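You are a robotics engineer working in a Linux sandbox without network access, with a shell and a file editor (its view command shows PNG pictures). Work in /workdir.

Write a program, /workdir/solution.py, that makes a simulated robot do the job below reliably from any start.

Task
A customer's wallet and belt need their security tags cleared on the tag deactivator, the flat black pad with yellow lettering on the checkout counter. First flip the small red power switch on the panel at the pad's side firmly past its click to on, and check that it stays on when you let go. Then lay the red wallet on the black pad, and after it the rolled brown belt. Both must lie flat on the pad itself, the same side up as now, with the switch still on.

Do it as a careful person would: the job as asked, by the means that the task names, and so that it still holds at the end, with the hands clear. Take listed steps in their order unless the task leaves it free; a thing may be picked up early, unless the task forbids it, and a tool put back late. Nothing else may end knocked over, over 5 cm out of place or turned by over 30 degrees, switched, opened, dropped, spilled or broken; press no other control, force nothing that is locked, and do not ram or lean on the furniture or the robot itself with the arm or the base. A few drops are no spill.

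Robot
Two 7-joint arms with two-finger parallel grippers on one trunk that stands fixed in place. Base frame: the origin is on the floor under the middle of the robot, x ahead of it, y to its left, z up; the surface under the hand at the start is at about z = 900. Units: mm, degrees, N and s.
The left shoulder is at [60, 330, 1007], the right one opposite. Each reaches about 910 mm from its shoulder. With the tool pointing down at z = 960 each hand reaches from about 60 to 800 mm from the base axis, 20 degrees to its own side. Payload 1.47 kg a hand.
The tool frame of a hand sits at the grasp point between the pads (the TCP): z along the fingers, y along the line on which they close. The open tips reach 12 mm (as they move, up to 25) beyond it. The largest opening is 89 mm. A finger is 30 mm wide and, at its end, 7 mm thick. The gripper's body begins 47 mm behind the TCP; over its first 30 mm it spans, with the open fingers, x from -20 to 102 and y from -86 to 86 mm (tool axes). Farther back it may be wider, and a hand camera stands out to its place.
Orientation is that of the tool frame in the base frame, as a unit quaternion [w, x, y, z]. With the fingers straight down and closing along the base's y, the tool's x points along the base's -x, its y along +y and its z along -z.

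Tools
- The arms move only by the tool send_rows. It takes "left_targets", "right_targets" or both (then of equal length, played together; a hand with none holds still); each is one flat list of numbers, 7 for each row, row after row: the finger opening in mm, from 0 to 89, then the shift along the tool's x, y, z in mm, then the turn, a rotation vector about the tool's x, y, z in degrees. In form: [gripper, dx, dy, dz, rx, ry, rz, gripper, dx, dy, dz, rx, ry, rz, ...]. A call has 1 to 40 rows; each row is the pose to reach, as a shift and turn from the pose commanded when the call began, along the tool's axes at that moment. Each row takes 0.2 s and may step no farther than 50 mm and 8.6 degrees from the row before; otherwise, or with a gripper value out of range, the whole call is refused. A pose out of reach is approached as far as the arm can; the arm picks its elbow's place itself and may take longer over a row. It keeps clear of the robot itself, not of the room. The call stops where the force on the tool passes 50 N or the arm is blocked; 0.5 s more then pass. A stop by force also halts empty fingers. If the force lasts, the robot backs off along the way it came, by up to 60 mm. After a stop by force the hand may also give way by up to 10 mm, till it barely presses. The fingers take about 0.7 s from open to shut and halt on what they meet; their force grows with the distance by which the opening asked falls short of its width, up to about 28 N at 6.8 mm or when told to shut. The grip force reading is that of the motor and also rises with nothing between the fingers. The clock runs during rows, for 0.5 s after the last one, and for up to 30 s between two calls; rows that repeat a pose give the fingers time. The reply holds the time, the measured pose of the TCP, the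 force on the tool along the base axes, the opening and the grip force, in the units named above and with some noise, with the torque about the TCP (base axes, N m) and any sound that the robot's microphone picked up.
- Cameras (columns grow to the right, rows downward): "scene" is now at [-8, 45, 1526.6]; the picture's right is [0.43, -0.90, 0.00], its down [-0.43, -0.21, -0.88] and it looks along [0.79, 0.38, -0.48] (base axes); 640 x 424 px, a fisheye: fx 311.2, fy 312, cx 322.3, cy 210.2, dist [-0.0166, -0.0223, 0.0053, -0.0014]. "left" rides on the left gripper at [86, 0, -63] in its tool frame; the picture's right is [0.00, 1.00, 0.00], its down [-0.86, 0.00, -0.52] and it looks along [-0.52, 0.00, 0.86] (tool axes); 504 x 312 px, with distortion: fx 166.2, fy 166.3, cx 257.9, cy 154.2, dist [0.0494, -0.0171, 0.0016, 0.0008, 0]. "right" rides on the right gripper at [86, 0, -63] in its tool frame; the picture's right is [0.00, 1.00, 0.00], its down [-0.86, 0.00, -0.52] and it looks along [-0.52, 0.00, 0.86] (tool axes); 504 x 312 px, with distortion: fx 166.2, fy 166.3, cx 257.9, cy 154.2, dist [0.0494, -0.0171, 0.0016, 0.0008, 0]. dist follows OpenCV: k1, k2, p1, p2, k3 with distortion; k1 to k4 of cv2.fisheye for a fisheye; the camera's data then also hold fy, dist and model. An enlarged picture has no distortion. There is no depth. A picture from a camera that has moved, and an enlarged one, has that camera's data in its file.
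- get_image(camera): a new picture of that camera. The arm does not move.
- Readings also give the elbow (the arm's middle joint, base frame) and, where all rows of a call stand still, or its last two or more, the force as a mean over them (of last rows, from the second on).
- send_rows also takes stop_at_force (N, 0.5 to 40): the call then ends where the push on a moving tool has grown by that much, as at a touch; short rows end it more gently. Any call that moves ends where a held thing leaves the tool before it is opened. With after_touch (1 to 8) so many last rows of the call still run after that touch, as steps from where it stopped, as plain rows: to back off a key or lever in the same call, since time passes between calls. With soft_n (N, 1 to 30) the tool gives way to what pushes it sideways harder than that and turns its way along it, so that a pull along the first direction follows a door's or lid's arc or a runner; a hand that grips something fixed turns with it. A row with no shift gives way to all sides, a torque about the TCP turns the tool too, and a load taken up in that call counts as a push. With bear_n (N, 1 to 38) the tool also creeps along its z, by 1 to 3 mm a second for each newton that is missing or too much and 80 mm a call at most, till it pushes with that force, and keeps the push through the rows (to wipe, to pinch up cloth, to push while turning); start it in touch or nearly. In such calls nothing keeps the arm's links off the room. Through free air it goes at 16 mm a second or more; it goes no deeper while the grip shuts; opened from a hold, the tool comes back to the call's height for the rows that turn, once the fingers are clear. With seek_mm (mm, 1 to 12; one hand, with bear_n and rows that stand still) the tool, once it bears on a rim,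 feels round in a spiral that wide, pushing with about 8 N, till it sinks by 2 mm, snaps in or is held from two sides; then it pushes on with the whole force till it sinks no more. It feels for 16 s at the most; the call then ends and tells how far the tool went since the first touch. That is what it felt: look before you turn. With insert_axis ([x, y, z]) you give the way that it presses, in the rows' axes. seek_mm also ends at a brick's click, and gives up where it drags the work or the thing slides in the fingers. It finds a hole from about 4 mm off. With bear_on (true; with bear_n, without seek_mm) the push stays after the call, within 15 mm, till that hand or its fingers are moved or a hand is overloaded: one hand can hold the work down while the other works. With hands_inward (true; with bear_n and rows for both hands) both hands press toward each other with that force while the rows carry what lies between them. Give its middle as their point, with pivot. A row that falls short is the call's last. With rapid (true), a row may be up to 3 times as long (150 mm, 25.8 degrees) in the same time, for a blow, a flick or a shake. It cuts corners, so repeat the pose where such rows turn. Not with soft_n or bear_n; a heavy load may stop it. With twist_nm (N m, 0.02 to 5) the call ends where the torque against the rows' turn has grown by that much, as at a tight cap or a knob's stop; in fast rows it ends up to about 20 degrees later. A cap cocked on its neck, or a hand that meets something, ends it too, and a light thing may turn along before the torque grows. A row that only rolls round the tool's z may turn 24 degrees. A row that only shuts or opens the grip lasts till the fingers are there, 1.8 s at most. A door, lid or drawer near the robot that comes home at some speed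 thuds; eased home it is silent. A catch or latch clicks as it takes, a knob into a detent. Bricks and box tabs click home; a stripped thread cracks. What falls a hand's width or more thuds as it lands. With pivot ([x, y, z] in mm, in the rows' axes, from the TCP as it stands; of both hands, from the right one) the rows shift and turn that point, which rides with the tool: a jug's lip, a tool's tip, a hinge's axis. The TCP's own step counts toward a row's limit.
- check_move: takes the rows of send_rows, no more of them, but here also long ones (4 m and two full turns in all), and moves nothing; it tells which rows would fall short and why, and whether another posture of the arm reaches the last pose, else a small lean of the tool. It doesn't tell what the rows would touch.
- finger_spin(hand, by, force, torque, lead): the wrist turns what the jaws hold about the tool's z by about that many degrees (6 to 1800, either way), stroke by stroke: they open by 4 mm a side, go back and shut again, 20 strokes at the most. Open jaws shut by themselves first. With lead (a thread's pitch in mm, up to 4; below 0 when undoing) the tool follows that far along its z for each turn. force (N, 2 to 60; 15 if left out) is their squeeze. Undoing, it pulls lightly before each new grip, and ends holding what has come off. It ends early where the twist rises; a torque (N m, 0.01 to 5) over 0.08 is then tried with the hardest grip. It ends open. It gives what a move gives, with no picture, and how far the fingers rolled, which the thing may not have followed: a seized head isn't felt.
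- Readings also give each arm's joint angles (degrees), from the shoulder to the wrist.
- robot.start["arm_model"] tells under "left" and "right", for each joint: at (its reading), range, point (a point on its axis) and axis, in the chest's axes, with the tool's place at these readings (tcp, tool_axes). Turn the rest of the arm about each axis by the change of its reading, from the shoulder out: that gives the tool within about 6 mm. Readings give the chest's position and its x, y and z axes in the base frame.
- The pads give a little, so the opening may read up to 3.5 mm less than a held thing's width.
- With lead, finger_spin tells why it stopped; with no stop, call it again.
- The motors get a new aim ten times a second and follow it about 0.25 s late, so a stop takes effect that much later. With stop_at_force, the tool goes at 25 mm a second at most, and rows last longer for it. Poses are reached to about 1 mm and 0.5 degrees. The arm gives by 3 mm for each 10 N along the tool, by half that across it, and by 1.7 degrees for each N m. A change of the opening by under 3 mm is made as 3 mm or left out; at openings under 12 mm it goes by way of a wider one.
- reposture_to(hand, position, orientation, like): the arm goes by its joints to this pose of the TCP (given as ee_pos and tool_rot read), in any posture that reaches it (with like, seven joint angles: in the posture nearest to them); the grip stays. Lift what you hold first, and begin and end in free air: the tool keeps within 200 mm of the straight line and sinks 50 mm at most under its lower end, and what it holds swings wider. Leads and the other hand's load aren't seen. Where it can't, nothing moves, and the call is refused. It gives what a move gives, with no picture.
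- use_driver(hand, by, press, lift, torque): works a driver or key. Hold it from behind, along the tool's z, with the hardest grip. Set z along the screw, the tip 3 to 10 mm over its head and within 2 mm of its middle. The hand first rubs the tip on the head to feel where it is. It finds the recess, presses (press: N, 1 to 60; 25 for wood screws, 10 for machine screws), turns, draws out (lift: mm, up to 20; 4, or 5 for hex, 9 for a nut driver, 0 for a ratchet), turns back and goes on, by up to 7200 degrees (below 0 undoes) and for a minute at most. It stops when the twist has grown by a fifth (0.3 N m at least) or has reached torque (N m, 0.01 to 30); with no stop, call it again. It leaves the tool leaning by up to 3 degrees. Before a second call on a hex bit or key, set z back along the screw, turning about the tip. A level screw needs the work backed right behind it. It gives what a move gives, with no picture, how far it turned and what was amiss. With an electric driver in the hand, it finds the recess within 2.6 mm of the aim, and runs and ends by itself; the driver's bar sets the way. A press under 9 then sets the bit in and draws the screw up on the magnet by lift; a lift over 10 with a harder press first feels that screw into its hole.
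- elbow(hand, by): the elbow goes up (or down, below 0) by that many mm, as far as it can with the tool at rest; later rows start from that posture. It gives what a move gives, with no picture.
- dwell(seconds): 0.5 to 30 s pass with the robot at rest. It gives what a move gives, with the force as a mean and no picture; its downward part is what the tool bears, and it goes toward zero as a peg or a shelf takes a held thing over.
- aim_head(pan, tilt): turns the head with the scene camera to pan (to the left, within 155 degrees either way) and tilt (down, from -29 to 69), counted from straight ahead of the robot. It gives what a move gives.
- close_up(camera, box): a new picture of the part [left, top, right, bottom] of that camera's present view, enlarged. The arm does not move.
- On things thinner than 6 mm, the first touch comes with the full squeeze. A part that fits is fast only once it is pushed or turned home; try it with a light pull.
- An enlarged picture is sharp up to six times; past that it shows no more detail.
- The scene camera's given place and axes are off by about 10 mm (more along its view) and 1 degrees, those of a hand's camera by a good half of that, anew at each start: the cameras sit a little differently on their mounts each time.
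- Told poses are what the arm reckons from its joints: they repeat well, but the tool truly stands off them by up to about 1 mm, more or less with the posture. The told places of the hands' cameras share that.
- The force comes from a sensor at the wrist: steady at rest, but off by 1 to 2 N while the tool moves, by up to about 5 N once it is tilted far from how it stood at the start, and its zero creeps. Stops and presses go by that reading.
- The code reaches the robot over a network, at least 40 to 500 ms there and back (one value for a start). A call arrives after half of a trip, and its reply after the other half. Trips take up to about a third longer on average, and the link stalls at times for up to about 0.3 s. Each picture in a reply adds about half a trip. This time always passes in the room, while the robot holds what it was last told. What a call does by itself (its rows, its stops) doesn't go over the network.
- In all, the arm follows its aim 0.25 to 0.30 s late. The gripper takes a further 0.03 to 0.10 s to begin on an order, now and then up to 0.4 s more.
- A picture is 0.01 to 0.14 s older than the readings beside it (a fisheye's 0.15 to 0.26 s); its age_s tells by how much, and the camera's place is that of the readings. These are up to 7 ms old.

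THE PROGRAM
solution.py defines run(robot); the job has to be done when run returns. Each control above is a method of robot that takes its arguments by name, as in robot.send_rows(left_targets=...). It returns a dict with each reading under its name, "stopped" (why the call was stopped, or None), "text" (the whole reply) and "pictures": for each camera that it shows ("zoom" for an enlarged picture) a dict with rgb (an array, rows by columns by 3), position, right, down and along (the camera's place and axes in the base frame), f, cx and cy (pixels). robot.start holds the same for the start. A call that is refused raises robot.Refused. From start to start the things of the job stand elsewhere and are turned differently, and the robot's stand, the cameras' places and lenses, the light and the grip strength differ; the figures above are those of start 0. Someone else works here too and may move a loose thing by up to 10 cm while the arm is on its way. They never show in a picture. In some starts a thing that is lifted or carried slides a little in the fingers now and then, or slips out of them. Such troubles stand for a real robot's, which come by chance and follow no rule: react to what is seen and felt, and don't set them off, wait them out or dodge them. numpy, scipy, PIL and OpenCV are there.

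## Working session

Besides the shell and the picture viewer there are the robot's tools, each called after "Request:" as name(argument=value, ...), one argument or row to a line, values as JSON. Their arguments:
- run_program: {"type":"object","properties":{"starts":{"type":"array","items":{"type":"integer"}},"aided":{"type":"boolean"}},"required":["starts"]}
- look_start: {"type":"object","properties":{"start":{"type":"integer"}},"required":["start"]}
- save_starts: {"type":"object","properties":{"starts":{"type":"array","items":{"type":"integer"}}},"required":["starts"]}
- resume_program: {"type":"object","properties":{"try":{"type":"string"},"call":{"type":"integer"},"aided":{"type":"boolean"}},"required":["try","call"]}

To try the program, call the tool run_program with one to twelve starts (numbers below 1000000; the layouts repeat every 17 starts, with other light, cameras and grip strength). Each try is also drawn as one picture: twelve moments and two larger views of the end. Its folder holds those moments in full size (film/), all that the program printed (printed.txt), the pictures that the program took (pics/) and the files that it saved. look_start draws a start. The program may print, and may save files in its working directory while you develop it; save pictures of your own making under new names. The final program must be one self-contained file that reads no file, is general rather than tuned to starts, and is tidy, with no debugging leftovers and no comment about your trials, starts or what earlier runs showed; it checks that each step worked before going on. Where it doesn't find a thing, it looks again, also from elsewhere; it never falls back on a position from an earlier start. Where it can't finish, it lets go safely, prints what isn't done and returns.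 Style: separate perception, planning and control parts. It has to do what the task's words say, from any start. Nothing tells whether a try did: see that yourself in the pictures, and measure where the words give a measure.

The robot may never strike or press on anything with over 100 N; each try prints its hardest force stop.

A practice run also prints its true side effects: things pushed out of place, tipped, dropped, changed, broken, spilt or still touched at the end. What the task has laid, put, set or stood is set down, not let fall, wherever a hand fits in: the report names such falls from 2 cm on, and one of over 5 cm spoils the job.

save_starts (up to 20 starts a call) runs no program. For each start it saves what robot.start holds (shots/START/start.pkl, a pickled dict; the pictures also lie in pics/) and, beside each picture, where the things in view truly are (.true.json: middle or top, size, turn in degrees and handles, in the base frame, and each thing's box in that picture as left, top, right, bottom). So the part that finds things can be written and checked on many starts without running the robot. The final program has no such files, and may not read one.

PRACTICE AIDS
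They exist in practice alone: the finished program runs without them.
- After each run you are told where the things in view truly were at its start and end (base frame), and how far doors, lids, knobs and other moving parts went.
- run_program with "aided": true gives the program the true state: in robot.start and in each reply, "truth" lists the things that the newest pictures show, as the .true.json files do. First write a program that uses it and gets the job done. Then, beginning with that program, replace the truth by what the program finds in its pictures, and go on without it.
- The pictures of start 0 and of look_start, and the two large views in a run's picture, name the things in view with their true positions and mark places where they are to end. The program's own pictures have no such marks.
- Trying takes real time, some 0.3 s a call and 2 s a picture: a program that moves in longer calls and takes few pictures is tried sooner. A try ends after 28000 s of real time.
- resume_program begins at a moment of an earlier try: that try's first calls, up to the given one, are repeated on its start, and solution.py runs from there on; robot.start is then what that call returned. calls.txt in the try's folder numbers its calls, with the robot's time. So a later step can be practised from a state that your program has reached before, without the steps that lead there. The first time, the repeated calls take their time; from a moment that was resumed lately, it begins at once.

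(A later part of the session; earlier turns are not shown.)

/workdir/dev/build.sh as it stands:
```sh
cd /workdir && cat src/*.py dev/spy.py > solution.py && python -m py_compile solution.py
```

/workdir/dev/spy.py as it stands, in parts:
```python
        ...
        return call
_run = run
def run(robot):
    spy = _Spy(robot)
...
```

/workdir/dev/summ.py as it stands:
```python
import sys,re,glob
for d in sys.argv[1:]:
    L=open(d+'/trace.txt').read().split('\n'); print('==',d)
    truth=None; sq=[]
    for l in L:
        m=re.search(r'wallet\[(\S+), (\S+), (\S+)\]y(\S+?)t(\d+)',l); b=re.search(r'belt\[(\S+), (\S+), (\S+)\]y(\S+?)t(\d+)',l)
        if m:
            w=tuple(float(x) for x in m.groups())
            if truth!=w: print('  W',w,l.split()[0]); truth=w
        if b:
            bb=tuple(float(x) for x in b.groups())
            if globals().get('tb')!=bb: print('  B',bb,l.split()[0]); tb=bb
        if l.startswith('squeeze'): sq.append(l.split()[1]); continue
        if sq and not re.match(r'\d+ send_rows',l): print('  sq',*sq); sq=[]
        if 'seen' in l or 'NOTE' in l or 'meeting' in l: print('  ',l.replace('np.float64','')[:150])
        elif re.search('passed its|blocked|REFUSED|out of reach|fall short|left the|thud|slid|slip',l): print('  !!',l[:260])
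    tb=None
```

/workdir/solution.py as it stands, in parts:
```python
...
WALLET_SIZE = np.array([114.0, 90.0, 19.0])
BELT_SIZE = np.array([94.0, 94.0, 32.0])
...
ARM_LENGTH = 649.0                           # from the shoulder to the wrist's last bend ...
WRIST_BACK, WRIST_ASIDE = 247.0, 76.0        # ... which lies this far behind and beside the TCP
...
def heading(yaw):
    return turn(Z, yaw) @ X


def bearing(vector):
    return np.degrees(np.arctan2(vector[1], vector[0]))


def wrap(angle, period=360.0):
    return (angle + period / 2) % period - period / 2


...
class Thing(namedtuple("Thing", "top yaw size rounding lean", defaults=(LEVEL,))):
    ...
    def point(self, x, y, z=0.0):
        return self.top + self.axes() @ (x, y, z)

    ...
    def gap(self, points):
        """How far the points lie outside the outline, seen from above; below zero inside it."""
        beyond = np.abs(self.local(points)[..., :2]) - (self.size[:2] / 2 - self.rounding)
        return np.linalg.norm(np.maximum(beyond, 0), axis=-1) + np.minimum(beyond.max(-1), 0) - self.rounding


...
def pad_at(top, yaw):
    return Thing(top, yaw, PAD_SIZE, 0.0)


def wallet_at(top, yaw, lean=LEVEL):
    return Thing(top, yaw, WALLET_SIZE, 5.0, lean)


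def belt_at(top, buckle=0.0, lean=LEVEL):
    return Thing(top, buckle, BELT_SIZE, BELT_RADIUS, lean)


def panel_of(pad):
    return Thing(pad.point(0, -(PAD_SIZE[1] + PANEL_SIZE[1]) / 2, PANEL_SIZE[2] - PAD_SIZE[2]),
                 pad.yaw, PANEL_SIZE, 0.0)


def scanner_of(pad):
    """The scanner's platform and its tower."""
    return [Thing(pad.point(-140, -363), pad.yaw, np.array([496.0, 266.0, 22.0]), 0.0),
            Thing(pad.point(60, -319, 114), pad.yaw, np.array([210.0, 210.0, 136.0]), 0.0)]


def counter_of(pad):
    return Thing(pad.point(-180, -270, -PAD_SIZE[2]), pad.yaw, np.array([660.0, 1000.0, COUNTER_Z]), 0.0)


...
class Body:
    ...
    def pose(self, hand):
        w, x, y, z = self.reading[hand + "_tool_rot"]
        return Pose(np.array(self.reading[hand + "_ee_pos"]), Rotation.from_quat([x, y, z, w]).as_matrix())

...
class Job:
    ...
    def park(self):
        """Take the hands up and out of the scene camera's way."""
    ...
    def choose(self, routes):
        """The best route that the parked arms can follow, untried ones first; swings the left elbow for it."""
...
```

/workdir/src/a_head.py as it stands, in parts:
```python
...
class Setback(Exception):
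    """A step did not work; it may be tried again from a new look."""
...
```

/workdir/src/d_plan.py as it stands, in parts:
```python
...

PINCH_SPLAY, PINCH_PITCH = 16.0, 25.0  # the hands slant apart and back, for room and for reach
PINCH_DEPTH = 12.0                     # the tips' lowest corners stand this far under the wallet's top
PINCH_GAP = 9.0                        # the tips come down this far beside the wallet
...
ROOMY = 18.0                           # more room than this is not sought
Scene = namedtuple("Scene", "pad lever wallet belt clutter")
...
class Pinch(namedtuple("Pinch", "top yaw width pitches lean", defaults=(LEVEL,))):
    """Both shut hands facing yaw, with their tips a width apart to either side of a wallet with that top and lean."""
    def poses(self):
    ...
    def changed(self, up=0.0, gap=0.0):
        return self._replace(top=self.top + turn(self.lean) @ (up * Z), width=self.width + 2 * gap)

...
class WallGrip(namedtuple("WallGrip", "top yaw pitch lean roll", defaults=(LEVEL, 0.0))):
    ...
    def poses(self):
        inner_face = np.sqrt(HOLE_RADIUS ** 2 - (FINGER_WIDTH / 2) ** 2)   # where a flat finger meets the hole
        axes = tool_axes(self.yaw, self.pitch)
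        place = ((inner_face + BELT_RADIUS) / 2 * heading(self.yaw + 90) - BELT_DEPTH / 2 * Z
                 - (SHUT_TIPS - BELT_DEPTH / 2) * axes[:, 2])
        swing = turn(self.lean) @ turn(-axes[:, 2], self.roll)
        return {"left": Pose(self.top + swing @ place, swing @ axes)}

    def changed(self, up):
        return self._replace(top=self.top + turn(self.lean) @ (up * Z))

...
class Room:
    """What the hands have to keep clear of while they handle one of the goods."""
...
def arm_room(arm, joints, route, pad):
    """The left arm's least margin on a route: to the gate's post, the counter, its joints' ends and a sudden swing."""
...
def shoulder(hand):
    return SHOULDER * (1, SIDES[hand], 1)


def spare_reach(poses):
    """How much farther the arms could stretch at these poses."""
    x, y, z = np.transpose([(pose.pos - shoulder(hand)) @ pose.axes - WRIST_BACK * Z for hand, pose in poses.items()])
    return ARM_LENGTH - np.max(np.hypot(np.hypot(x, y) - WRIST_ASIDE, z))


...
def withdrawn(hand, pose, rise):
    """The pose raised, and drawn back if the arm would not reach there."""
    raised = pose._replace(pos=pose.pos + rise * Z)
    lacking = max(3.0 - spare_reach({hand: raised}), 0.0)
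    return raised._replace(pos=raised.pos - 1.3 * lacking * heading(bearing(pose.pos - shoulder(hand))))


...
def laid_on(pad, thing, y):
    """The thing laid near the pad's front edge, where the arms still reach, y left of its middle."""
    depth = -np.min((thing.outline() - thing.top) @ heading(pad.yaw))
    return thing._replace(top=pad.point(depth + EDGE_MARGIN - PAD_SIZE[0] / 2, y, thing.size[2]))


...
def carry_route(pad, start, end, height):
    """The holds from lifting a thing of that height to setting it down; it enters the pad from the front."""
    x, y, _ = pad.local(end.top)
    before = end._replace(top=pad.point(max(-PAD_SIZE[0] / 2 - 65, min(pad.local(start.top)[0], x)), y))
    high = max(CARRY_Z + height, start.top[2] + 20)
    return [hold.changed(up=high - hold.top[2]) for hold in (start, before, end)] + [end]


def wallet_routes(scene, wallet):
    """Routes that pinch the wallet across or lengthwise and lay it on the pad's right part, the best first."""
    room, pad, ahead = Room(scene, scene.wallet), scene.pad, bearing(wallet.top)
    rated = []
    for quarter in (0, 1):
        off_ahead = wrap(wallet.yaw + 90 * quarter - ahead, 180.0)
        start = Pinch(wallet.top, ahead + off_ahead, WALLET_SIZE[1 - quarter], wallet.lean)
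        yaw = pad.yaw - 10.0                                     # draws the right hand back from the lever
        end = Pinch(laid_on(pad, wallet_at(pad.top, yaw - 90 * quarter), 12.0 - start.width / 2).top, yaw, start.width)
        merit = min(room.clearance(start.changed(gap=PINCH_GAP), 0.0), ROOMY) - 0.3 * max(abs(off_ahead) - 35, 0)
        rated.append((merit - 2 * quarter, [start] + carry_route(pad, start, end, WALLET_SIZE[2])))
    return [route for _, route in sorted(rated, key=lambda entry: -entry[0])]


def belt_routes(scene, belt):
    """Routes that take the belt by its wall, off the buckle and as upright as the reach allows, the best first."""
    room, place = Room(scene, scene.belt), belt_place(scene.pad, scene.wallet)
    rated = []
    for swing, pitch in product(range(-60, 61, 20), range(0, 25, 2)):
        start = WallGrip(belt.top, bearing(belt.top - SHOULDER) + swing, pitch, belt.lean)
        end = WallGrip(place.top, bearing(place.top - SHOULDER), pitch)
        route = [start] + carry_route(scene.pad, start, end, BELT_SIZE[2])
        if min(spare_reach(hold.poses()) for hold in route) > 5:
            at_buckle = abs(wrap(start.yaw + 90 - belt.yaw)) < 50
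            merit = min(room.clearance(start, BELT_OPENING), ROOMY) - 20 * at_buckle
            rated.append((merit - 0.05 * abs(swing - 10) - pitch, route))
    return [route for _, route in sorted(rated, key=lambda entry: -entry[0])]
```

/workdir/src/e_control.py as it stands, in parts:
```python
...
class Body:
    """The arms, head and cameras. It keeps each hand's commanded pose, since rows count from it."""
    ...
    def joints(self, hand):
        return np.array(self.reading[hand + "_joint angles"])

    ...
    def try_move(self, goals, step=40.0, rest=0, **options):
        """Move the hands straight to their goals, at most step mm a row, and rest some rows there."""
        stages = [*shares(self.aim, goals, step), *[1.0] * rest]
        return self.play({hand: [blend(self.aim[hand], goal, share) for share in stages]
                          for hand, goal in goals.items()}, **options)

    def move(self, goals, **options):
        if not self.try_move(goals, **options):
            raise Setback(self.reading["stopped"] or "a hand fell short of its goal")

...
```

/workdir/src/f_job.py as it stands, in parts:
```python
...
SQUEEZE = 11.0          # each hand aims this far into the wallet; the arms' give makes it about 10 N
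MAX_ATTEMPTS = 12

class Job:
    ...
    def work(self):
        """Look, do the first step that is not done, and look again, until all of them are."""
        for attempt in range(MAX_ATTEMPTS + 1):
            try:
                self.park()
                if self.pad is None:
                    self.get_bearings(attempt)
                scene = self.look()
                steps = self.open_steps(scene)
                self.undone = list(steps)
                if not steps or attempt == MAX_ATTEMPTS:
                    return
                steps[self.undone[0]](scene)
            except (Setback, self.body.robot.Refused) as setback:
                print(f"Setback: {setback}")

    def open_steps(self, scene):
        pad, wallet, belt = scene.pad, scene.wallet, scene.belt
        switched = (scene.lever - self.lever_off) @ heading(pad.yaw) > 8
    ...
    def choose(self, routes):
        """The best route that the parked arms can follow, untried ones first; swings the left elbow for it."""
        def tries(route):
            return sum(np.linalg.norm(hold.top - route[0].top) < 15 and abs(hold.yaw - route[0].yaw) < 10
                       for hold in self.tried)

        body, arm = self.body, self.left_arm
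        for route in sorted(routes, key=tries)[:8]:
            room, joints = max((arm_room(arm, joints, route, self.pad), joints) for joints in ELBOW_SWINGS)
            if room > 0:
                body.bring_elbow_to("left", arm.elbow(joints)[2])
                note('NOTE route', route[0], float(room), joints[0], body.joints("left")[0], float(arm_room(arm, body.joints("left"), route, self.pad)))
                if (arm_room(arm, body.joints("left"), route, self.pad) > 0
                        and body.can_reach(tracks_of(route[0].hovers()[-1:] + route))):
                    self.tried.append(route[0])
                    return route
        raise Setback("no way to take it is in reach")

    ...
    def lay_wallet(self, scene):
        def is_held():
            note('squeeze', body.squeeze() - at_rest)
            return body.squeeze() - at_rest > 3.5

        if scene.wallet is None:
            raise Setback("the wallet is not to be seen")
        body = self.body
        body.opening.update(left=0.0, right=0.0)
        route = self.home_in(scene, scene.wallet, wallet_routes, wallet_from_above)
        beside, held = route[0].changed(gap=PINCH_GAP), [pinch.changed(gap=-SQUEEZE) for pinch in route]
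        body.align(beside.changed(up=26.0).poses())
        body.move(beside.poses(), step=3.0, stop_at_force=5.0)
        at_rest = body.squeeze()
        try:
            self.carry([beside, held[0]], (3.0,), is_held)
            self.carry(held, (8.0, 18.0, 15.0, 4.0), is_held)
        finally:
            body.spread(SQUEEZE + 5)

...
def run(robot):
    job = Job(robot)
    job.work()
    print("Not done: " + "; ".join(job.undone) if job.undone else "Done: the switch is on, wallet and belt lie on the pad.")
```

```bash
cd /workdir && python - <<'EOF'
s=open('src/d_plan.py').read()
a=s.index('def wallet_routes('); b=s.index('def belt_routes(')
s=s[:a]+'''def in_reach(route):
    return min(spare_reach(hand, pose) for hold in route for hand, pose in hold.poses().items()) > 5


def wallet_routes(scene, wallet):
    """Routes that pinch the wallet across or lengthwise and lay it on the pad's right part, the best first."""
    def folding(route):
        return sum(max(spare_reach(hand, pose) - 440, 0) for hand, pose in route[0].poses().items())

    room, pad, ahead = Room(scene, scene.wallet), scene.pad, bearing(wallet.top)
    end_yaw = pad.yaw - 10.0                                     # draws the right hand back from the lever
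    rated = []
    for quarter in (0, 1):
        off_ahead, width = wrap(wallet.yaw + 90 * quarter - ahead, 180.0), WALLET_SIZE[1 - quarter]
        place = laid_on(pad, wallet_at(pad.top, end_yaw - 90 * quarter), 12.0 - width / 2)
        routes = [carry_route(pad, Pinch(wallet.top, ahead + off_ahead, width, pitches, wallet.lean),
                              Pinch(place.top, end_yaw, width, pitches), WALLET_SIZE[2])
                  for pitches in np.array(list(product(PINCH_PITCHES, repeat=2)))]
        route = min(filter(in_reach, routes), key=folding, default=None)
        if route is not None:
            clearance = room.clearance(route[0].changed(gap=PINCH_GAP), 0.0)
            rated.append((min(clearance, ROOMY) - 0.3 * max(abs(off_ahead) - 35, 0) - 2 * quarter, route))
    return best_first(rated)


'''+s[b:]
s=s.replace('''        route = [start] + carry_route(scene.pad, start, end, BELT_SIZE[2])
        if min(spare_reach(hold.poses()) for hold in route) > 5:''','''        route = carry_route(scene.pad, start, end, BELT_SIZE[2])
        if in_reach(route):''')
s=s.replace("    return [route for _, route in sorted(rated, key=lambda entry: -entry[0])]\n","    return best_first(rated)\n")
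s=s.replace('''def in_reach(route):''','''def best_first(rated):
    return [route for _, route in sorted(rated, key=lambda entry: -entry[0])]


def in_reach(route):''')
s=s.replace('''    """The holds from lifting a thing of that height to setting it down; it enters the pad from the front."""''','''    """The holds from taking a thing of that height to setting it down; it enters the pad from the front."""''')
s=s.replace("    return [hold.changed(up=high - hold.top[2]) for hold in (start, before, end)] + [end]","    return [start, *(hold.changed(up=high - hold.top[2]) for hold in (start, before, end)), end]")
s=s.replace('''def spare_reach(poses):
    """How much farther the arms could stretch at these poses."""
    x, y, z = np.transpose([(pose.pos - shoulder(hand)) @ pose.axes - WRIST_BACK * Z for hand, pose in poses.items()])
    return ARM_LENGTH - np.max(np.hypot(np.hypot(x, y) - WRIST_ASIDE, z))
''','''def spare_reach(hand, pose):
    """How much farther an arm could stretch at this pose."""
    x, y, z = (pose.pos - shoulder(hand)) @ pose.axes - WRIST_BACK * Z
    return ARM_LENGTH - np.hypot(np.hypot(x, y) - WRIST_ASIDE, z)
''')
s=s.replace("spare_reach({hand: raised})","spare_reach(hand, raised)")
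s=s.replace("PINCH_SPLAY, PINCH_PITCH = 16.0, 25.0  # the hands slant apart and back, for room and for reach\n","PINCH_SPLAY = 16.0                     # the hands slant apart, for room\nPINCH_PITCHES = (25.0, 21.0, 18.0, 15.0)   # and back, for reach; less so where that would fold an arm tightly\n")
open('src/d_plan.py','w').write(s)
EOF
cat > dev/survey.py <<'EOF'


def run(robot):
    import time
    job = Job(robot); body = job.body
    global note
    note = lambda *a: None
    job.park()
    rng = np.random.default_rng(int(abs(robot.start['left_ee_pos'][0]) * 10))
    LAY = [((494,107),52,(461,-39),(760,80)),((419,215),-1,(406,-25),(760,80)),((356,222),73,(354,69),(810,80)),((521,3),115,(338,-71),(760,80)),((393,166),-124,(586,-107),(760,30)),((313,148),-100,(560,56),(760,30)),((535,-24),90,(374,-33),(760,30)),((465,-70),133,(313,-63),(760,30)),((410,224),15,(453,33),(760,130)),((548,-57),-117,(352,-120),(760,30)),((388,-45),-38,(564,-45),(760,-20)),((363,104),134,(618,-97),(810,80)),((409,227),-79,(580,14),(760,80)),((504,-53),-7,(366,124),(760,-20)),((427,107),-5,(380,-161),(810,30)),((377,176),62,(543,-90),(810,30)),((333,122),-141,(518,17),(760,30))]
    stats = {'w': [], 'b': []}
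    for rep in range(8):
      for k, (w, wy, b, p) in enumerate(LAY):
        pad = pad_at(np.array([*p, 922.]), 0.); job.pad = pad
        for kind in 'wb':
            while True:
                q = np.array([*(w if kind == 'w' else b), 919. if kind == 'w' else 932.]) + rng.uniform(80, 105) * heading(rng.uniform(0, 360))
                if counter_of(pad).gap(q) < -35 and min(t.gap(q) for t in (pad, panel_of(pad), *scanner_of(pad))) > 50: break
            if kind == 'w':
                t = wallet_at(q, wy + rng.uniform(-10, 10)); scene = Scene(pad, pad.point(-45, -175, 46), t, None, np.array([[0., -900, 920]])); routes = wallet_routes(scene, t)
                body.opening.update(left=0., right=0.)
            else:
                t = belt_at(q, rng.uniform(0, 360)); scene = Scene(pad, pad.point(-45, -175, 46), laid_on(pad, wallet_at(pad.top, -10.), -33.), t, np.array([[0., -900, 920]])); routes = belt_routes(scene, t)
            job.tried = []
            try:
                r = job.choose(routes); i = [x is r for x in routes].index(True)
                stats[kind].append(i)
                if i > 0: print(kind, k, np.round(q[:2]), round(t.yaw), 'took', i, 'of', len(routes), round(routes[0][0].yaw), '->', round(r[0].yaw))
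            except Setback:
                stats[kind].append(-1); print('FAIL', kind, k, np.round(q[:2]), round(t.yaw), len(routes), [round(r[0].yaw) for r in routes[:3]])
    print({k: np.unique(v, return_counts=True) for k, v in stats.items()})
EOF
cat src/*.py dev/survey.py > solution.py && python -m py_compile solution.py
```

```text
(no output)
```

Request:
run_program(
  starts=[0],
  aided=true,
)

```text
start 0: the program ran to its end; ended at 469 s after 548 calls; force stops 0; side effects: none; picture: runs/032_start0/film.png
truly, at the start (base frame, mm): tag deactivator power switch middle [704.0, -95.0, 964.0], turned to -25.0 degrees (shut -25.0, open 25.0); tagged wallet middle [494.0, 107.0, 909.0], turned 52.0 degrees; tag deactivator pad top [760.0, 80.0, 922.0], turned -90.0 degrees; tagged belt middle [461.0, -39.0, 917.0], turned 164.0 degrees; priced polish tin middle [550.0, 245.0, 912.0], turned -90.0 degrees
truly, at the end (base frame, mm): tagged wallet middle [494.0, 107.0, 909.0], turned 52.0 degrees; tag deactivator pad top [760.0, 80.0, 922.0], turned -90.0 degrees; tagged belt middle [461.0, -39.0, 917.0], turned 164.0 degrees; cash register clear key middle [517.0, -610.0, 1057.0], slid to -0.0 (shut 0.0, open 5.0); priced polish tin middle [550.0, 245.0, 912.0], turned -90.0 degrees; cash register drawer middle [424.0, -700.0, 931.0], slid to 0.0 (shut 0.0, open 260.0)
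truly, parts that move: tag deactivator power switch turns from -25 (shut) to 25 (open) degrees: -25 at the start, -25 to -25 on the way, -25 at the end; cash register clear key slides from 0 (shut) to 5 (open) mm: -0 at the start, -0 to -0 on the way, -0 at the end; cash register drawer slides from 0 (shut) to 260 (open) mm: 0 at the start, 0 to 0 on the way, 0 at the end
b 12 [586. -86.] 223 took 2 of 84 -18 -> -18
b 15 [ 614. -136.] 35 took 2 of 39 0 -> 0
{'w': (array([0]), array([136])), 'b': (array([0, 2]), array([134,   2]))}
```

```bash
cd /workdir && python - <<'EOF'
import re
for f in ('src/c_things.py','src/f_job.py'):
    s=open(f).read()
    s=re.sub(r'^ *note\(.*\n','',s,flags=re.M)
    open(f,'w').write(s)
s=open('src/f_job.py').read()
s=s.replace('''            except (Setback, self.body.robot.Refused) as setback:
                print(f"Setback: {setback}")
''','''            except (Setback, self.body.robot.Refused) as setback:
                print(f"Setback, with '{self.undone[0]}' to do: {setback}")
            except (ValueError, cv2.error):
                print(f"Setback, with '{self.undone[0]}' to do: a picture showed nothing that could be measured")
''')
s=s.replace("sorted(routes, key=tries)[:8]","sorted(routes, key=tries)[:20]")
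s=s.replace('''        body.move(beside.poses(), step=3.0, stop_at_force=5.0)
''','''        if not body.try_move(beside.poses(), step=3.0, stop_at_force=5.0):
            raise Setback("the fingers met something on their way down")
''')
s=s.replace('''    print("Not done: " + "; ".join(job.undone) if job.undone else "Done: the switch is on, wallet and belt lie on the pad.")
''','''    if job.undone:
        print("Not done: " + "; ".join(job.undone))
    else:
        print("Done: the switch is on, and the wallet and the belt lie on the pad.")
''')
open('src/f_job.py','w').write(s)
s=open('dev/spy.py').read()
s=s.replace("_run = run\n","""def _tell(name, f, show):
    def g(*a, **k):
        r = f(*a, **k); note(name, *show(r, *a)); return r
    return g
_seen = lambda r, *a: ('none',) if r is None else (r.top, float(r.yaw), 'lean', float(np.linalg.norm(r.lean)))
wallet_from_above = _tell('seen', wallet_from_above, _seen)
belt_from_above = _tell('seen', belt_from_above, _seen)
Job.choose = _tell('NOTE route', Job.choose, lambda r, job, routes: (r[0], float(arm_room(job.left_arm, job.body.joints('left'), r, job.pad))))
Body.squeeze = _tell('squeeze', Body.squeeze, lambda r, b: (float(r),))
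_run = run
""")
open('dev/spy.py','w').write(s)
EOF
sh dev/build.sh; cat src/*.py | awk 'length>120{print NR": "length}'; cat src/*.py | wc -l; python -m pyflakes --version 2>/dev/null; python -c "print([(s,s%17) for s in range(136,153)])"
```

```text
1073
[(136, 0), (137, 1), (138, 2), (139, 3), (140, 4), (141, 5), (142, 6), (143, 7), (144, 8), (145, 9), (146, 10), (147, 11), (148, 12), (149, 13), (150, 14), (151, 15), (152, 16)]
```

Request:
run_program(
  starts=[144,137,138,141,148,150,151,152,146],
  aided=true,
)

```text
start 144: the program ran to its end; ended at 122 s after 77 calls; force stops 0; side effects: none; picture: runs/033_start144/film.png
truly, at the start (base frame, mm): tag deactivator power switch middle [704.0, -45.0, 964.0], turned to -25.0 degrees (shut -25.0, open 25.0); tagged wallet middle [410.0, 224.0, 909.0], turned 15.0 degrees; tag deactivator pad top [760.0, 130.0, 922.0], turned -90.0 degrees; tagged belt middle [453.0, 33.0, 917.0], turned -153.0 degrees; priced polish tin middle [550.0, 224.0, 912.0], turned -90.0 degrees
truly, at the end (base frame, mm): tag deactivator power switch middle [716.0, -45.0, 964.0], turned to 25.0 degrees (shut -25.0, open 25.0); tagged wallet middle [735.0, 97.0, 931.0], turned -10.0 degrees; tag deactivator pad top [760.0, 130.0, 922.0], turned -90.0 degrees; tagged belt middle [718.0, 216.0, 939.0], turned -166.0 degrees; cash register clear key middle [517.0, -560.0, 1057.0], slid to -0.0 (shut 0.0, open 5.0); priced polish tin middle [550.0, 224.0, 912.0], turned -90.0 degrees; cash register drawer middle [424.0, -650.0, 931.0], slid to 0.0 (shut 0.0, open 260.0)
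truly, parts that move: tag deactivator power switch turns from -25 (shut) to 25 (open) degrees: -25 at the start, -25 to 25 on the way, 25 at the end; cash register clear key slides from 0 (shut) to 5 (open) mm: -0 at the start, -0 to -0 on the way, -0 at the end; cash register drawer slides from 0 (shut) to 260 (open) mm: 0 at the start, 0 to 0 on the way, 0 at the end
Done: the switch is on, and the wallet and the belt lie on the pad.

start 137: the program ran to its end; ended at 121 s after 76 calls; force stops 0; side effects: none; picture: runs/033_start137/film.png
truly, at the start (base frame, mm): tagged wallet middle [419.0, 215.0, 909.0], turned -1.0 degrees; tag deactivator pad top [760.0, 80.0, 922.0], turned -90.0 degrees; tagged belt middle [406.0, -25.0, 917.0], turned 123.0 degrees; priced polish tin middle [550.0, 161.0, 912.0], turned -90.0 degrees
truly, at the end (base frame, mm): tag deactivator power switch middle [716.0, -95.0, 964.0], turned to 25.0 degrees (shut -25.0, open 25.0); tagged wallet middle [735.0, 48.0, 931.0], turned -10.0 degrees; tag deactivator pad top [760.0, 80.0, 922.0], turned -90.0 degrees; tagged belt middle [716.0, 167.0, 939.0], turned 151.0 degrees; cash register clear key middle [517.0, -610.0, 1057.0], slid to -0.0 (shut 0.0, open 5.0); priced polish tin middle [550.0, 161.0, 912.0], turned -90.0 degrees; cash register drawer middle [424.0, -700.0, 931.0], slid to 0.0 (shut 0.0, open 260.0)
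truly, parts that move: cash register clear key slides from 0 (shut) to 5 (open) mm: -0 at the start, -0 to -0 on the way, -0 at the end; cash register drawer slides from 0 (shut) to 260 (open) mm: 0 at the start, 0 to 0 on the way, 0 at the end; tag deactivator power switch turns from -25 (shut) to 25 (open) degrees: -25 at the start, -25 to 25 on the way, 25 at the end
Done: the switch is on, and the wallet and the belt lie on the pad.

start 138: the program ran to its end; ended at 182 s after 112 calls; force stops 0; side effects: none; picture: runs/033_start138/film.png
truly, at the start (base frame, mm): tag deactivator power switch middle [754.0, -95.0, 964.0], turned to -25.0 degrees (shut -25.0, open 25.0); tagged wallet middle [356.0, 221.0, 909.0], turned 73.0 degrees; tag deactivator pad top [810.0, 80.0, 922.0], turned -90.0 degrees; tagged belt middle [354.0, 69.0, 917.0], turned -133.0 degrees
truly, at the end (base frame, mm): tag deactivator power switch middle [766.0, -95.0, 964.0], turned to 25.0 degrees (shut -25.0, open 25.0); tagged wallet middle [785.0, 46.0, 931.0], turned -9.0 degrees; tag deactivator pad top [810.0, 80.0, 922.0], turned -90.0 degrees; tagged belt middle [768.0, 165.0, 939.0], turned -95.0 degrees; priced polish tin middle [568.0, 220.0, 912.0], turned -90.0 degrees
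truly, parts that move: tag deactivator power switch turns from -25 (shut) to 25 (open) degrees: -25 at the start, -25 to 25 on the way, 25 at the end; cash register clear key slides from 0 (shut) to 5 (open) mm: -0 at the start, -0 to -0 on the way, -0 at the end
Setback, with 'lay the belt on the pad' to do: it is not held
Setback, with 'lay the belt on the pad' to do: it is not held
Done: the switch is on, and the wallet and the belt lie on the pad.

start 141: the program ran to its end; ended at 145 s after 95 calls; force stops 0; side effects: none; picture: runs/033_start141/film.png
truly, at the start (base frame, mm): tag deactivator power switch middle [704.0, -145.0, 964.0], turned to -25.0 degrees (shut -25.0, open 25.0); tagged wallet middle [313.0, 148.0, 909.0], turned -100.0 degrees; tag deactivator pad top [760.0, 30.0, 922.0], turned -90.0 degrees; tagged belt middle [560.0, 56.0, 917.0], turned -9.0 degrees; priced polish tin middle [550.0, 206.0, 912.0], turned -90.0 degrees
truly, at the end (base frame, mm): tag deactivator power switch middle [716.0, -145.0, 964.0], turned to 25.0 degrees (shut -25.0, open 25.0); tagged wallet middle [725.0, -14.0, 931.0], turned -100.0 degrees; tag deactivator pad top [760.0, 30.0, 922.0], turned -90.0 degrees; tagged belt middle [719.0, 117.0, 939.0], turned -7.0 degrees; priced polish tin middle [550.0, 206.0, 912.0], turned -90.0 degrees; cash register clear key middle [517.0, -660.0, 1057.0], slid to -0.0 (shut 0.0, open 5.0)
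truly, parts that move: tag deactivator power switch turns from -25 (shut) to 25 (open) degrees: -25 at the start, -25 to 25 on the way, 25 at the end; cash register clear key slides from 0 (shut) to 5 (open) mm: -0 at the start, -0 to -0 on the way, -0 at the end
Setback, with 'lay the belt on the pad' to do: it is not held
Done: the switch is on, and the wallet and the belt lie on the pad.

start 148: the program ran to its end; ended at 138 s after 76 calls; force stops 0; side effects: none; picture: runs/033_start148/film.png
truly, at the start (base frame, mm): tagged wallet middle [409.0, 227.0, 909.0], turned -79.0 degrees; tag deactivator pad top [760.0, 80.0, 922.0], turned -90.0 degrees; tagged belt middle [580.0, 14.0, 917.0], turned -6.0 degrees; priced polish tin middle [587.0, 220.0, 912.0], turned -90.0 degrees
truly, at the end (base frame, mm): tag deactivator power switch middle [716.0, -95.0, 964.0], turned to 25.0 degrees (shut -25.0, open 25.0); tagged wallet middle [722.0, 35.0, 931.0], turned -99.0 degrees; tag deactivator pad top [760.0, 80.0, 922.0], turned -90.0 degrees; tagged belt middle [721.0, 167.0, 939.0], turned -33.0 degrees; cash register clear key middle [517.0, -610.0, 1057.0], slid to -0.0 (shut 0.0, open 5.0); priced polish tin middle [587.0, 220.0, 912.0], turned -90.0 degrees; cash register drawer middle [424.0, -700.0, 931.0], slid to 0.0 (shut 0.0, open 260.0)
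truly, parts that move: cash register clear key slides from 0 (shut) to 5 (open) mm: -0 at the start, -0 to -0 on the way, -0 at the end; cash register drawer slides from 0 (shut) to 260 (open) mm: 0 at the start, 0 to 0 on the way, 0 at the end; tag deactivator power switch turns from -25 (shut) to 25 (open) degrees: -25 at the start, -25 to 25 on the way, 25 at the end
Done: the switch is on, and the wallet and the belt lie on the pad.

start 150: the program ran to its end; ended at 149 s after 76 calls; force stops 0; side effects: none; picture: runs/033_start150/film.png
truly, at the start (base frame, mm): tagged wallet middle [427.0, 107.0, 909.0], turned -5.0 degrees; tag deactivator pad top [810.0, 30.0, 922.0], turned -90.0 degrees; tagged belt middle [380.0, -161.0, 917.0], turned -109.0 degrees
truly, at the end (base frame, mm): tag deactivator power switch middle [766.0, -145.0, 964.0], turned to 25.0 degrees (shut -25.0, open 25.0); tagged wallet middle [784.0, -2.0, 931.0], turned -9.0 degrees; tag deactivator pad top [810.0, 30.0, 922.0], turned -90.0 degrees; tagged belt middle [766.0, 111.0, 939.0], turned -72.0 degrees; cash register clear key middle [567.0, -660.0, 1057.0], slid to -0.0 (shut 0.0, open 5.0); priced polish tin middle [600.0, 135.0, 912.0], turned -90.0 degrees
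truly, parts that move: cash register clear key slides from 0 (shut) to 5 (open) mm: -0 at the start, -0 to -0 on the way, -0 at the end; tag deactivator power switch turns from -25 (shut) to 25 (open) degrees: -25 at the start, -25 to 25 on the way, 25 at the end
Done: the switch is on, and the wallet and the belt lie on the pad.

start 151: the program ran to its end; ended at 168 s after 93 calls; force stops 0; side effects: none; picture: runs/033_start151/film.png
truly, at the start (base frame, mm): tagged wallet middle [377.0, 176.0, 909.0], turned 62.0 degrees; tag deactivator pad top [810.0, 30.0, 922.0], turned -90.0 degrees; tagged belt middle [543.0, -90.0, 917.0], turned 99.0 degrees; priced polish tin middle [522.0, 170.0, 912.0], turned -90.0 degrees
truly, at the end (base frame, mm): tag deactivator power switch middle [766.0, -145.0, 964.0], turned to 25.0 degrees (shut -25.0, open 25.0); tagged wallet middle [785.0, -2.0, 931.0], turned -9.0 degrees; tag deactivator pad top [810.0, 30.0, 922.0], turned -90.0 degrees; tagged belt middle [766.0, 120.0, 939.0], turned 101.0 degrees; priced polish tin middle [522.0, 170.0, 912.0], turned -90.0 degrees; cash register clear key middle [567.0, -660.0, 1057.0], slid to -0.0 (shut 0.0, open 5.0)
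truly, parts that move: cash register clear key slides from 0 (shut) to 5 (open) mm: -0 at the start, -0 to -0 on the way, -0 at the end; tag deactivator power switch turns from -25 (shut) to 25 (open) degrees: -25 at the start, -25 to 25 on the way, 25 at the end
Setback, with 'lay the belt on the pad' to do: it is not held
Done: the switch is on, and the wallet and the belt lie on the pad.

start 152: the program ran to its end; ended at 200 s after 124 calls; force stops 0; side effects: none; picture: runs/033_start152/film.png
truly, at the start (base frame, mm): tagged wallet middle [333.0, 122.0, 909.0], turned -141.0 degrees; tag deactivator pad top [760.0, 30.0, 922.0], turned -90.0 degrees; tagged belt middle [518.0, 17.0, 917.0], turned -1.0 degrees
truly, at the end (base frame, mm): tag deactivator power switch middle [716.0, -145.0, 964.0], turned to 25.0 degrees (shut -25.0, open 25.0); tagged wallet middle [733.0, -4.0, 931.0], turned 171.0 degrees; tag deactivator pad top [760.0, 30.0, 922.0], turned -90.0 degrees; tagged belt middle [717.0, 118.0, 939.0], turned 11.0 degrees; priced polish tin middle [550.0, 210.0, 912.0], turned -90.0 degrees; cash register clear key middle [517.0, -660.0, 1057.0], slid to -0.0 (shut 0.0, open 5.0)
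truly, parts that move: cash register clear key slides from 0 (shut) to 5 (open) mm: -0 at the start, -0 to -0 on the way, -0 at the end; tag deactivator power switch turns from -25 (shut) to 25 (open) degrees: -25 at the start, -25 to 25 on the way, 25 at the end
Setback, with 'lay the belt on the pad' to do: it is not held
Setback, with 'lay the belt on the pad' to do: it has been moved
Setback, with 'lay the belt on the pad' to do: it is not held
Done: the switch is on, and the wallet and the belt lie on the pad.

start 146: the program ran to its end; ended at 124 s after 75 calls; force stops 0; side effects: none; picture: runs/033_start146/film.png
truly, at the start (base frame, mm): tagged wallet middle [388.0, -45.0, 909.0], turned -38.0 degrees; tag deactivator pad top [760.0, -20.0, 922.0], turned -90.0 degrees; tagged belt middle [564.0, -45.0, 917.0], turned 107.0 degrees; priced polish tin middle [490.0, 120.0, 912.0], turned -90.0 degrees
truly, at the end (base frame, mm): tag deactivator power switch middle [716.0, -195.0, 964.0], turned to 25.0 degrees (shut -25.0, open 25.0); tagged wallet middle [735.0, -52.0, 931.0], turned -8.0 degrees; tag deactivator pad top [760.0, -20.0, 922.0], turned -90.0 degrees; tagged belt middle [715.0, 67.0, 939.0], turned 102.0 degrees; priced polish tin middle [490.0, 120.0, 912.0], turned -90.0 degrees; cash register clear key middle [517.0, -710.0, 1057.0], slid to -0.0 (shut 0.0, open 5.0)
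truly, parts that move: cash register clear key slides from 0 (shut) to 5 (open) mm: -0 at the start, -0 to -0 on the way, -0 at the end; tag deactivator power switch turns from -25 (shut) to 25 (open) degrees: -25 at the start, -25 to 25 on the way, 25 at the end
Done: the switch is on, and the wallet and the belt lie on the pad.
```

```bash
cd /workdir && python - <<'EOF'
import glob,re
for d in sorted(glob.glob('runs/02[3-9]_*')+glob.glob('runs/03*')):
    try: L=open(d+'/trace.txt').read().split('\n')
    except: continue
    ev=[]; cur=None
    for l in L:
        m=re.match(r'(\d+) send_rows t (\S+) l\[(\S+), (\S+), (\S+)\] F\[(.*?)\] o(\S+)/(\S+) E\[.*?\] (.*)',l)
        if not m or m.group(9).startswith('r['): continue
        w,g=float(m.group(7)),float(m.group(8))
        if cur is None and 24<w<50 and g>10: cur=[w,g,float(m.group(2)),[w]]
        elif cur is not None:
            if 'left the tool' in l or w<24:
                ev.append(f"LOST w{cur[3]} g{cur[1]:.0f} after {float(m.group(2))-cur[2]:.1f}s z{float(m.group(5)):.0f} {m.group(9)[12:19]}"); cur=None
            elif w>50: ev.append(f"ok w{cur[3][0]:.0f}>{cur[3][-1]:.0f} g{cur[1]:.0f}"); cur=None
            else: cur[3].append(w)
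    if any('LOST' in e for e in ev) or d.startswith('runs/033'): print(d[5:],' | '.join(ev))
EOF
python dev/summ.py runs/033_start138 runs/033_start152 | grep -v "sq\|W (" | cut -c1-140
```

```text
024_start61 LOST w[34.4] g21 after 1.6s z971 row 5 ( | ok w34>34 g21 | LOST w[33.2, 33.2] g21 after 3.9s z982 row 6 ( | ok w35>34 g21 | ok w35>33 g20 | ok w36>35 g21 | ok w33>33 g21 | ok w32>32 g21 | ok w45>45 g20
024_start67 LOST w[37.2, 37.2] g26 after 3.8s z982 row 6 ( | ok w35>35 g25
027_start91 LOST w[33.8, 28.8] g28 after 2.4s z980 row 1 ( | ok w37>36 g27
028_start106 ok w34>35 g28 | LOST w[38.1] g27 after 1.7s z982 row 4 ( | ok w35>35 g27
028_start108 LOST w[33.3] g28 after 1.8s z979 row 6 ( | ok w37>37 g28
030_start134 LOST w[36.1, 36.1] g27 after 3.0s z981 row 4 ( | ok w36>36 g28
033_start137 ok w31>30 g28
033_start138 LOST w[34.8] g21 after 1.8s z981 row 6 ( | LOST w[35.2] g20 after 1.7s z977 row 6 ( | ok w37>37 g20
033_start141 LOST w[37.5, 37.2] g27 after 3.2s z980 row 4 ( | ok w36>36 g28
033_start144 ok w34>34 g28
033_start146 ok w34>34 g20
033_start148 ok w35>34 g28
033_start150 ok w35>35 g23
033_start151 LOST w[36.3] g22 after 1.7s z976 row 6 ( | ok w36>36 g22
033_start152 LOST w[37.2] g28 after 1.4s z970 row 5 ( | LOST w[35.5] g28 after 1.7s z982 row 6 ( | ok w36>36 g27
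== runs/033_start138
  B (354.0, 69.0, 917.0, -133.0, 0.0) 5
   NOTE route [[356.0, 220.0, 919.0], 74.0, 90.0, [25.0, 25.0], [0.0, 0.0, 0.0]] 89.4
   seen [354.8, 221.1, 919.0] 72.5 lean 0.0
   NOTE route [[354.0, 69.0, 932.0], -82.0, 10, [0.0, 0.0, 0.0], 0.0] 124.4
   seen [354.4, 69.3, 932.0] 84.6 lean 0.0
  !! 66 send_rows t 107.4 l[384.4, 76.5, 980.7] F[0.2, 0.0, -0.3] o0.0/17.1 E[290, 506, 1074]  stopped in row 6 (left hand): the held thing 
  B (366.0, 65.0, 917.0, -122.0, 0.0) 72
   NOTE route [[366.0, 66.0, 932.0], -101.0, 10, [0.0, 0.0, 0.0], 0.0] 124.4
   seen [366.7, 65.4, 932.0] 72.3 lean 0.0
  !! 84 send_rows t 135.4 l[397.7, 61.9, 977.4] F[0.1, 0.5, -0.4] o0.0/16.5 E[312, 481, 1052]  stopped in row 6 (left hand): the held thing 
  B (363.0, 70.0, 917.0, -123.0, 0.0) 90
   NOTE route [[363.0, 71.0, 932.0], -41.0, 10, [0.0, 0.0, 0.0], 0.0] 124.4
   seen [363.2, 70.6, 932.0] 82.0 lean 0.0
  B (768.0, 165.0, 939.0, -95.0, 0.0) 111
== runs/033_start152
  B (518.0, 17.0, 917.0, -1.0, 0.0) 5
   NOTE route [[332.0, 121.0, 919.0], 40.0, 90.0, [15.0, 25.0], [0.0, 0.0, 0.0]] 155.1
   seen [333.5, 122.9, 919.0] 39.5 lean 0.0
   NOTE route [[517.0, 17.0, 932.0], -34.0, 4, [0.0, 0.0, 0.0], 0.0] 160.1
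   seen [517.6, 16.5, 932.0] -167.5 lean 0.0
  !! 66 send_rows t 105.7 l[534.4, 42.7, 969.5] F[-0.2, -0.1, -0.1] o0.0/22.0 E[306, 414, 1151]  stopped in row 5 (left hand): the held thin
  B (520.0, 19.0, 917.0, 2.0, 0.0) 72
   NOTE route [[519.0, 20.0, 932.0], -14.0, 4, [0.0, 0.0, 0.0], 0.0] 158.9
  B (535.0, -76.0, 917.0, 2.0, 0.0) 79
   seen [564.5, -8.8, 967.0] -163.5 lean 0.0
   NOTE route [[534.0, -75.0, 932.0], -41.0, 4, [0.0, 0.0, 0.0], 0.0] 149.3
   seen [535.3, -76.6, 932.0] -163.0 lean 0.0
  !! 96 send_rows t 153.5 l[554.7, -53.4, 982.0] F[-0.5, -0.3, 0.0] o0.0/22.2 E[319, 312, 1153]  stopped in row 6 (left hand): the held thin
  B (537.0, -76.0, 917.0, 9.0, 0.0) 102
   NOTE route [[536.0, -76.0, 932.0], -20.0, 4, [0.0, 0.0, 0.0], 0.0] 139.9
   seen [536.2, -76.6, 932.0] -156.3 lean 0.0
  B (717.0, 118.0, 939.0, 11.0, 0.0) 123
```

```bash
cd /workdir && sed -i 's/^MAX_ATTEMPTS = 12/MAX_ATTEMPTS = 15/' src/f_job.py && cat > dev/stage.py <<'EOF'


# ---- development: first set the wallet down at an awkward place ----
_home_in = Job.home_in
_state = dict(done=False)
_LAY = [(494,107),(419,215),(356,222),(521,3),(393,166),(313,148),(535,-24),(465,-70),(410,224),(548,-57),(388,-45),(363,104),(409,227),(504,-53),(427,107),(377,176),(333,122)]
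SPOTS = {8: (330, 290, 15, (15, 25)), 1: (315, 245, 10, (15, 25)), 10: (305, -125, -30, (25, 15)), 5: (300, 200, -10, (15, 25)), 2: (350, 255, 40, (18, 25))}
def _staging(self, scene, thing, routes_for, finder):
    route = _home_in(self, scene, thing, routes_for, finder)
    if _state['done'] or not isinstance(route[0], Pinch): return route
    _state['done'] = True
    truth = {t['name']: t for t in self.body.robot.start['truth']}
    key = int(np.argmin(np.linalg.norm(np.array(_LAY) - truth['tagged wallet']['centre'][:2], axis=1)))
    x, y, yaw, pitches = SPOTS[key]
    a = route[0]._replace(pitches=np.array(pitches, float)); b = a._replace(top=np.array([x, y, 919.]), yaw=yaw)
    return [a, a.changed(up=20), b.changed(up=20), b.changed(up=15), b]
Job.home_in = _staging
EOF
cat src/*.py dev/spy.py dev/stage.py > solution.py; python -c "print([(s,s%17) for s in (161,154,163,158,155)])"
```

```text
[(161, 8), (154, 1), (163, 10), (158, 5), (155, 2)]
```

Request:
run_program(
  starts=[161,154,163,158,155],
  aided=true,
)

```text
start 161: the program ran to its end; ended at 179 s after 96 calls; force stops 0; side effects: none; picture: runs/034_start161/film.png
truly, at the start (base frame, mm): tagged wallet middle [410.0, 224.0, 909.0], turned 15.0 degrees; tag deactivator pad top [760.0, 130.0, 922.0], turned -90.0 degrees; tagged belt middle [453.0, 33.0, 917.0], turned -153.0 degrees; priced polish tin middle [550.0, 224.0, 912.0], turned -90.0 degrees
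truly, at the end (base frame, mm): tag deactivator power switch middle [716.0, -45.0, 964.0], turned to 25.0 degrees (shut -25.0, open 25.0); tagged wallet middle [731.0, 96.0, 931.0], turned -8.0 degrees; tag deactivator pad top [760.0, 130.0, 922.0], turned -90.0 degrees; tagged belt middle [716.0, 215.0, 939.0], turned -166.0 degrees; cash register clear key middle [517.0, -560.0, 1057.0], slid to -0.0 (shut 0.0, open 5.0); priced polish tin middle [550.0, 224.0, 912.0], turned -90.0 degrees; cash register drawer middle [424.0, -650.0, 931.0], slid to 0.0 (shut 0.0, open 260.0)
truly, parts that move: cash register clear key slides from 0 (shut) to 5 (open) mm: -0 at the start, -0 to -0 on the way, -0 at the end; cash register drawer slides from 0 (shut) to 260 (open) mm: 0 at the start, 0 to 0 on the way, 0 at the end; tag deactivator power switch turns from -25 (shut) to 25 (open) degrees: -25 at the start, -25 to 25 on the way, 25 at the end
Done: the switch is on, and the wallet and the belt lie on the pad.

start 154: the program ran to its end; ended at 156 s after 95 calls; force stops 0; side effects: none; picture: runs/034_start154/film.png
truly, at the start (base frame, mm): tagged wallet middle [419.0, 215.0, 909.0], turned -1.0 degrees; tag deactivator pad top [760.0, 80.0, 922.0], turned -90.0 degrees; tagged belt middle [406.0, -25.0, 917.0], turned 123.0 degrees; priced polish tin middle [550.0, 161.0, 912.0], turned -90.0 degrees
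truly, at the end (base frame, mm): tag deactivator power switch middle [716.0, -95.0, 964.0], turned to 25.0 degrees (shut -25.0, open 25.0); tagged wallet middle [732.0, 48.0, 931.0], turned -9.0 degrees; tag deactivator pad top [760.0, 80.0, 922.0], turned -90.0 degrees; tagged belt middle [717.0, 165.0, 939.0], turned 155.0 degrees; cash register clear key middle [517.0, -610.0, 1057.0], slid to -0.0 (shut 0.0, open 5.0); priced polish tin middle [550.0, 161.0, 912.0], turned -90.0 degrees; cash register drawer middle [424.0, -700.0, 931.0], slid to 0.0 (shut 0.0, open 260.0)
truly, parts that move: cash register clear key slides from 0 (shut) to 5 (open) mm: -0 at the start, -0 to -0 on the way, -0 at the end; cash register drawer slides from 0 (shut) to 260 (open) mm: 0 at the start, 0 to 0 on the way, 0 at the end; tag deactivator power switch turns from -25 (shut) to 25 (open) degrees: -25 at the start, -25 to 25 on the way, 25 at the end
Done: the switch is on, and the wallet and the belt lie on the pad.

start 163: the program ran to its end; ended at 167 s after 95 calls; force stops 0; side effects: none; picture: runs/034_start163/film.png
truly, at the start (base frame, mm): tag deactivator power switch middle [704.0, -195.0, 964.0], turned to -25.0 degrees (shut -25.0, open 25.0); tagged wallet middle [388.0, -45.0, 909.0], turned -38.0 degrees; tag deactivator pad top [760.0, -20.0, 922.0], turned -90.0 degrees; tagged belt middle [564.0, -45.0, 917.0], turned 107.0 degrees; priced polish tin middle [490.0, 120.0, 912.0], turned -90.0 degrees
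truly, at the end (base frame, mm): tag deactivator power switch middle [716.0, -195.0, 964.0], turned to 25.0 degrees (shut -25.0, open 25.0); tagged wallet middle [735.0, -52.0, 931.0], turned -8.0 degrees; tag deactivator pad top [760.0, -20.0, 922.0], turned -90.0 degrees; tagged belt middle [715.0, 67.0, 939.0], turned 102.0 degrees; priced polish tin middle [490.0, 120.0, 912.0], turned -90.0 degrees; cash register clear key middle [517.0, -710.0, 1057.0], slid to -0.0 (shut 0.0, open 5.0)
truly, parts that move: tag deactivator power switch turns from -25 (shut) to 25 (open) degrees: -25 at the start, -25 to 25 on the way, 25 at the end; cash register clear key slides from 0 (shut) to 5 (open) mm: -0 at the start, -0 to -0 on the way, -0 at the end
Done: the switch is on, and the wallet and the belt lie on the pad.

start 158: the program ran to its end; ended at 167 s after 95 calls; force stops 0; side effects: none; picture: runs/034_start158/film.png
truly, at the start (base frame, mm): tagged wallet middle [313.0, 148.0, 909.0], turned -100.0 degrees; tag deactivator pad top [760.0, 30.0, 922.0], turned -90.0 degrees; tagged belt middle [560.0, 56.0, 917.0], turned -9.0 degrees; priced polish tin middle [550.0, 206.0, 912.0], turned -90.0 degrees
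truly, at the end (base frame, mm): tag deactivator power switch middle [716.0, -145.0, 964.0], turned to 25.0 degrees (shut -25.0, open 25.0); tagged wallet middle [735.0, -2.0, 931.0], turned 170.0 degrees; tag deactivator pad top [760.0, 30.0, 922.0], turned -90.0 degrees; tagged belt middle [719.0, 118.0, 939.0], turned -17.0 degrees; priced polish tin middle [550.0, 206.0, 912.0], turned -90.0 degrees; cash register clear key middle [517.0, -660.0, 1057.0], slid to -0.0 (shut 0.0, open 5.0)
truly, parts that move: cash register clear key slides from 0 (shut) to 5 (open) mm: -0 at the start, -0 to -0 on the way, -0 at the end; tag deactivator power switch turns from -25 (shut) to 25 (open) degrees: -25 at the start, -25 to 25 on the way, 25 at the end; tag gates power switch turns from -25 (shut) to 25 (open) degrees: -25 at the start, -25 to -25 on the way, -25 at the end
Done: the switch is on, and the wallet and the belt lie on the pad.

start 155: the program ran to its end; ended at 192 s after 108 calls; force stops 0; side effects: none; picture: runs/034_start155/film.png
truly, at the start (base frame, mm): tag deactivator power switch middle [754.0, -95.0, 964.0], turned to -25.0 degrees (shut -25.0, open 25.0); tagged wallet middle [356.0, 221.0, 909.0], turned 73.0 degrees; tag deactivator pad top [810.0, 80.0, 922.0], turned -90.0 degrees; tagged belt middle [354.0, 69.0, 917.0], turned -133.0 degrees; cash register clear key middle [567.0, -610.0, 1057.0], slid to -0.0 (shut 0.0, open 5.0); cash register drawer middle [474.0, -700.0, 931.0], slid to 0.0 (shut 0.0, open 260.0); cash register cash key middle [567.0, -790.0, 1057.0], slid to -0.0 (shut 0.0, open 5.0)
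truly, at the end (base frame, mm): tag deactivator power switch middle [766.0, -95.0, 964.0], turned to 25.0 degrees (shut -25.0, open 25.0); tagged wallet middle [783.0, 49.0, 931.0], turned -9.0 degrees; tag deactivator pad top [810.0, 80.0, 922.0], turned -90.0 degrees; tagged belt middle [768.0, 169.0, 939.0], turned -65.0 degrees; priced polish tin middle [568.0, 220.0, 912.0], turned -90.0 degrees
truly, parts that move: tag deactivator power switch turns from -25 (shut) to 25 (open) degrees: -25 at the start, -25 to 25 on the way, 25 at the end; cash register clear key slides from 0 (shut) to 5 (open) mm: -0 at the start, -0 to -0 on the way, -0 at the end; cash register drawer slides from 0 (shut) to 260 (open) mm: 0 at the start, 0 to 0 on the way, 0 at the end; cash register cash key slides from 0 (shut) to 5 (open) mm: -0 at the start, -0 to -0 on the way, -0 at the end; tag gates power switch turns from -25 (shut) to 25 (open) degrees: -25 at the start, -25 to -25 on the way, -25 at the end
Setback, with 'lay the belt on the pad' to do: it has been moved
Done: the switch is on, and the wallet and the belt lie on the pad.
```

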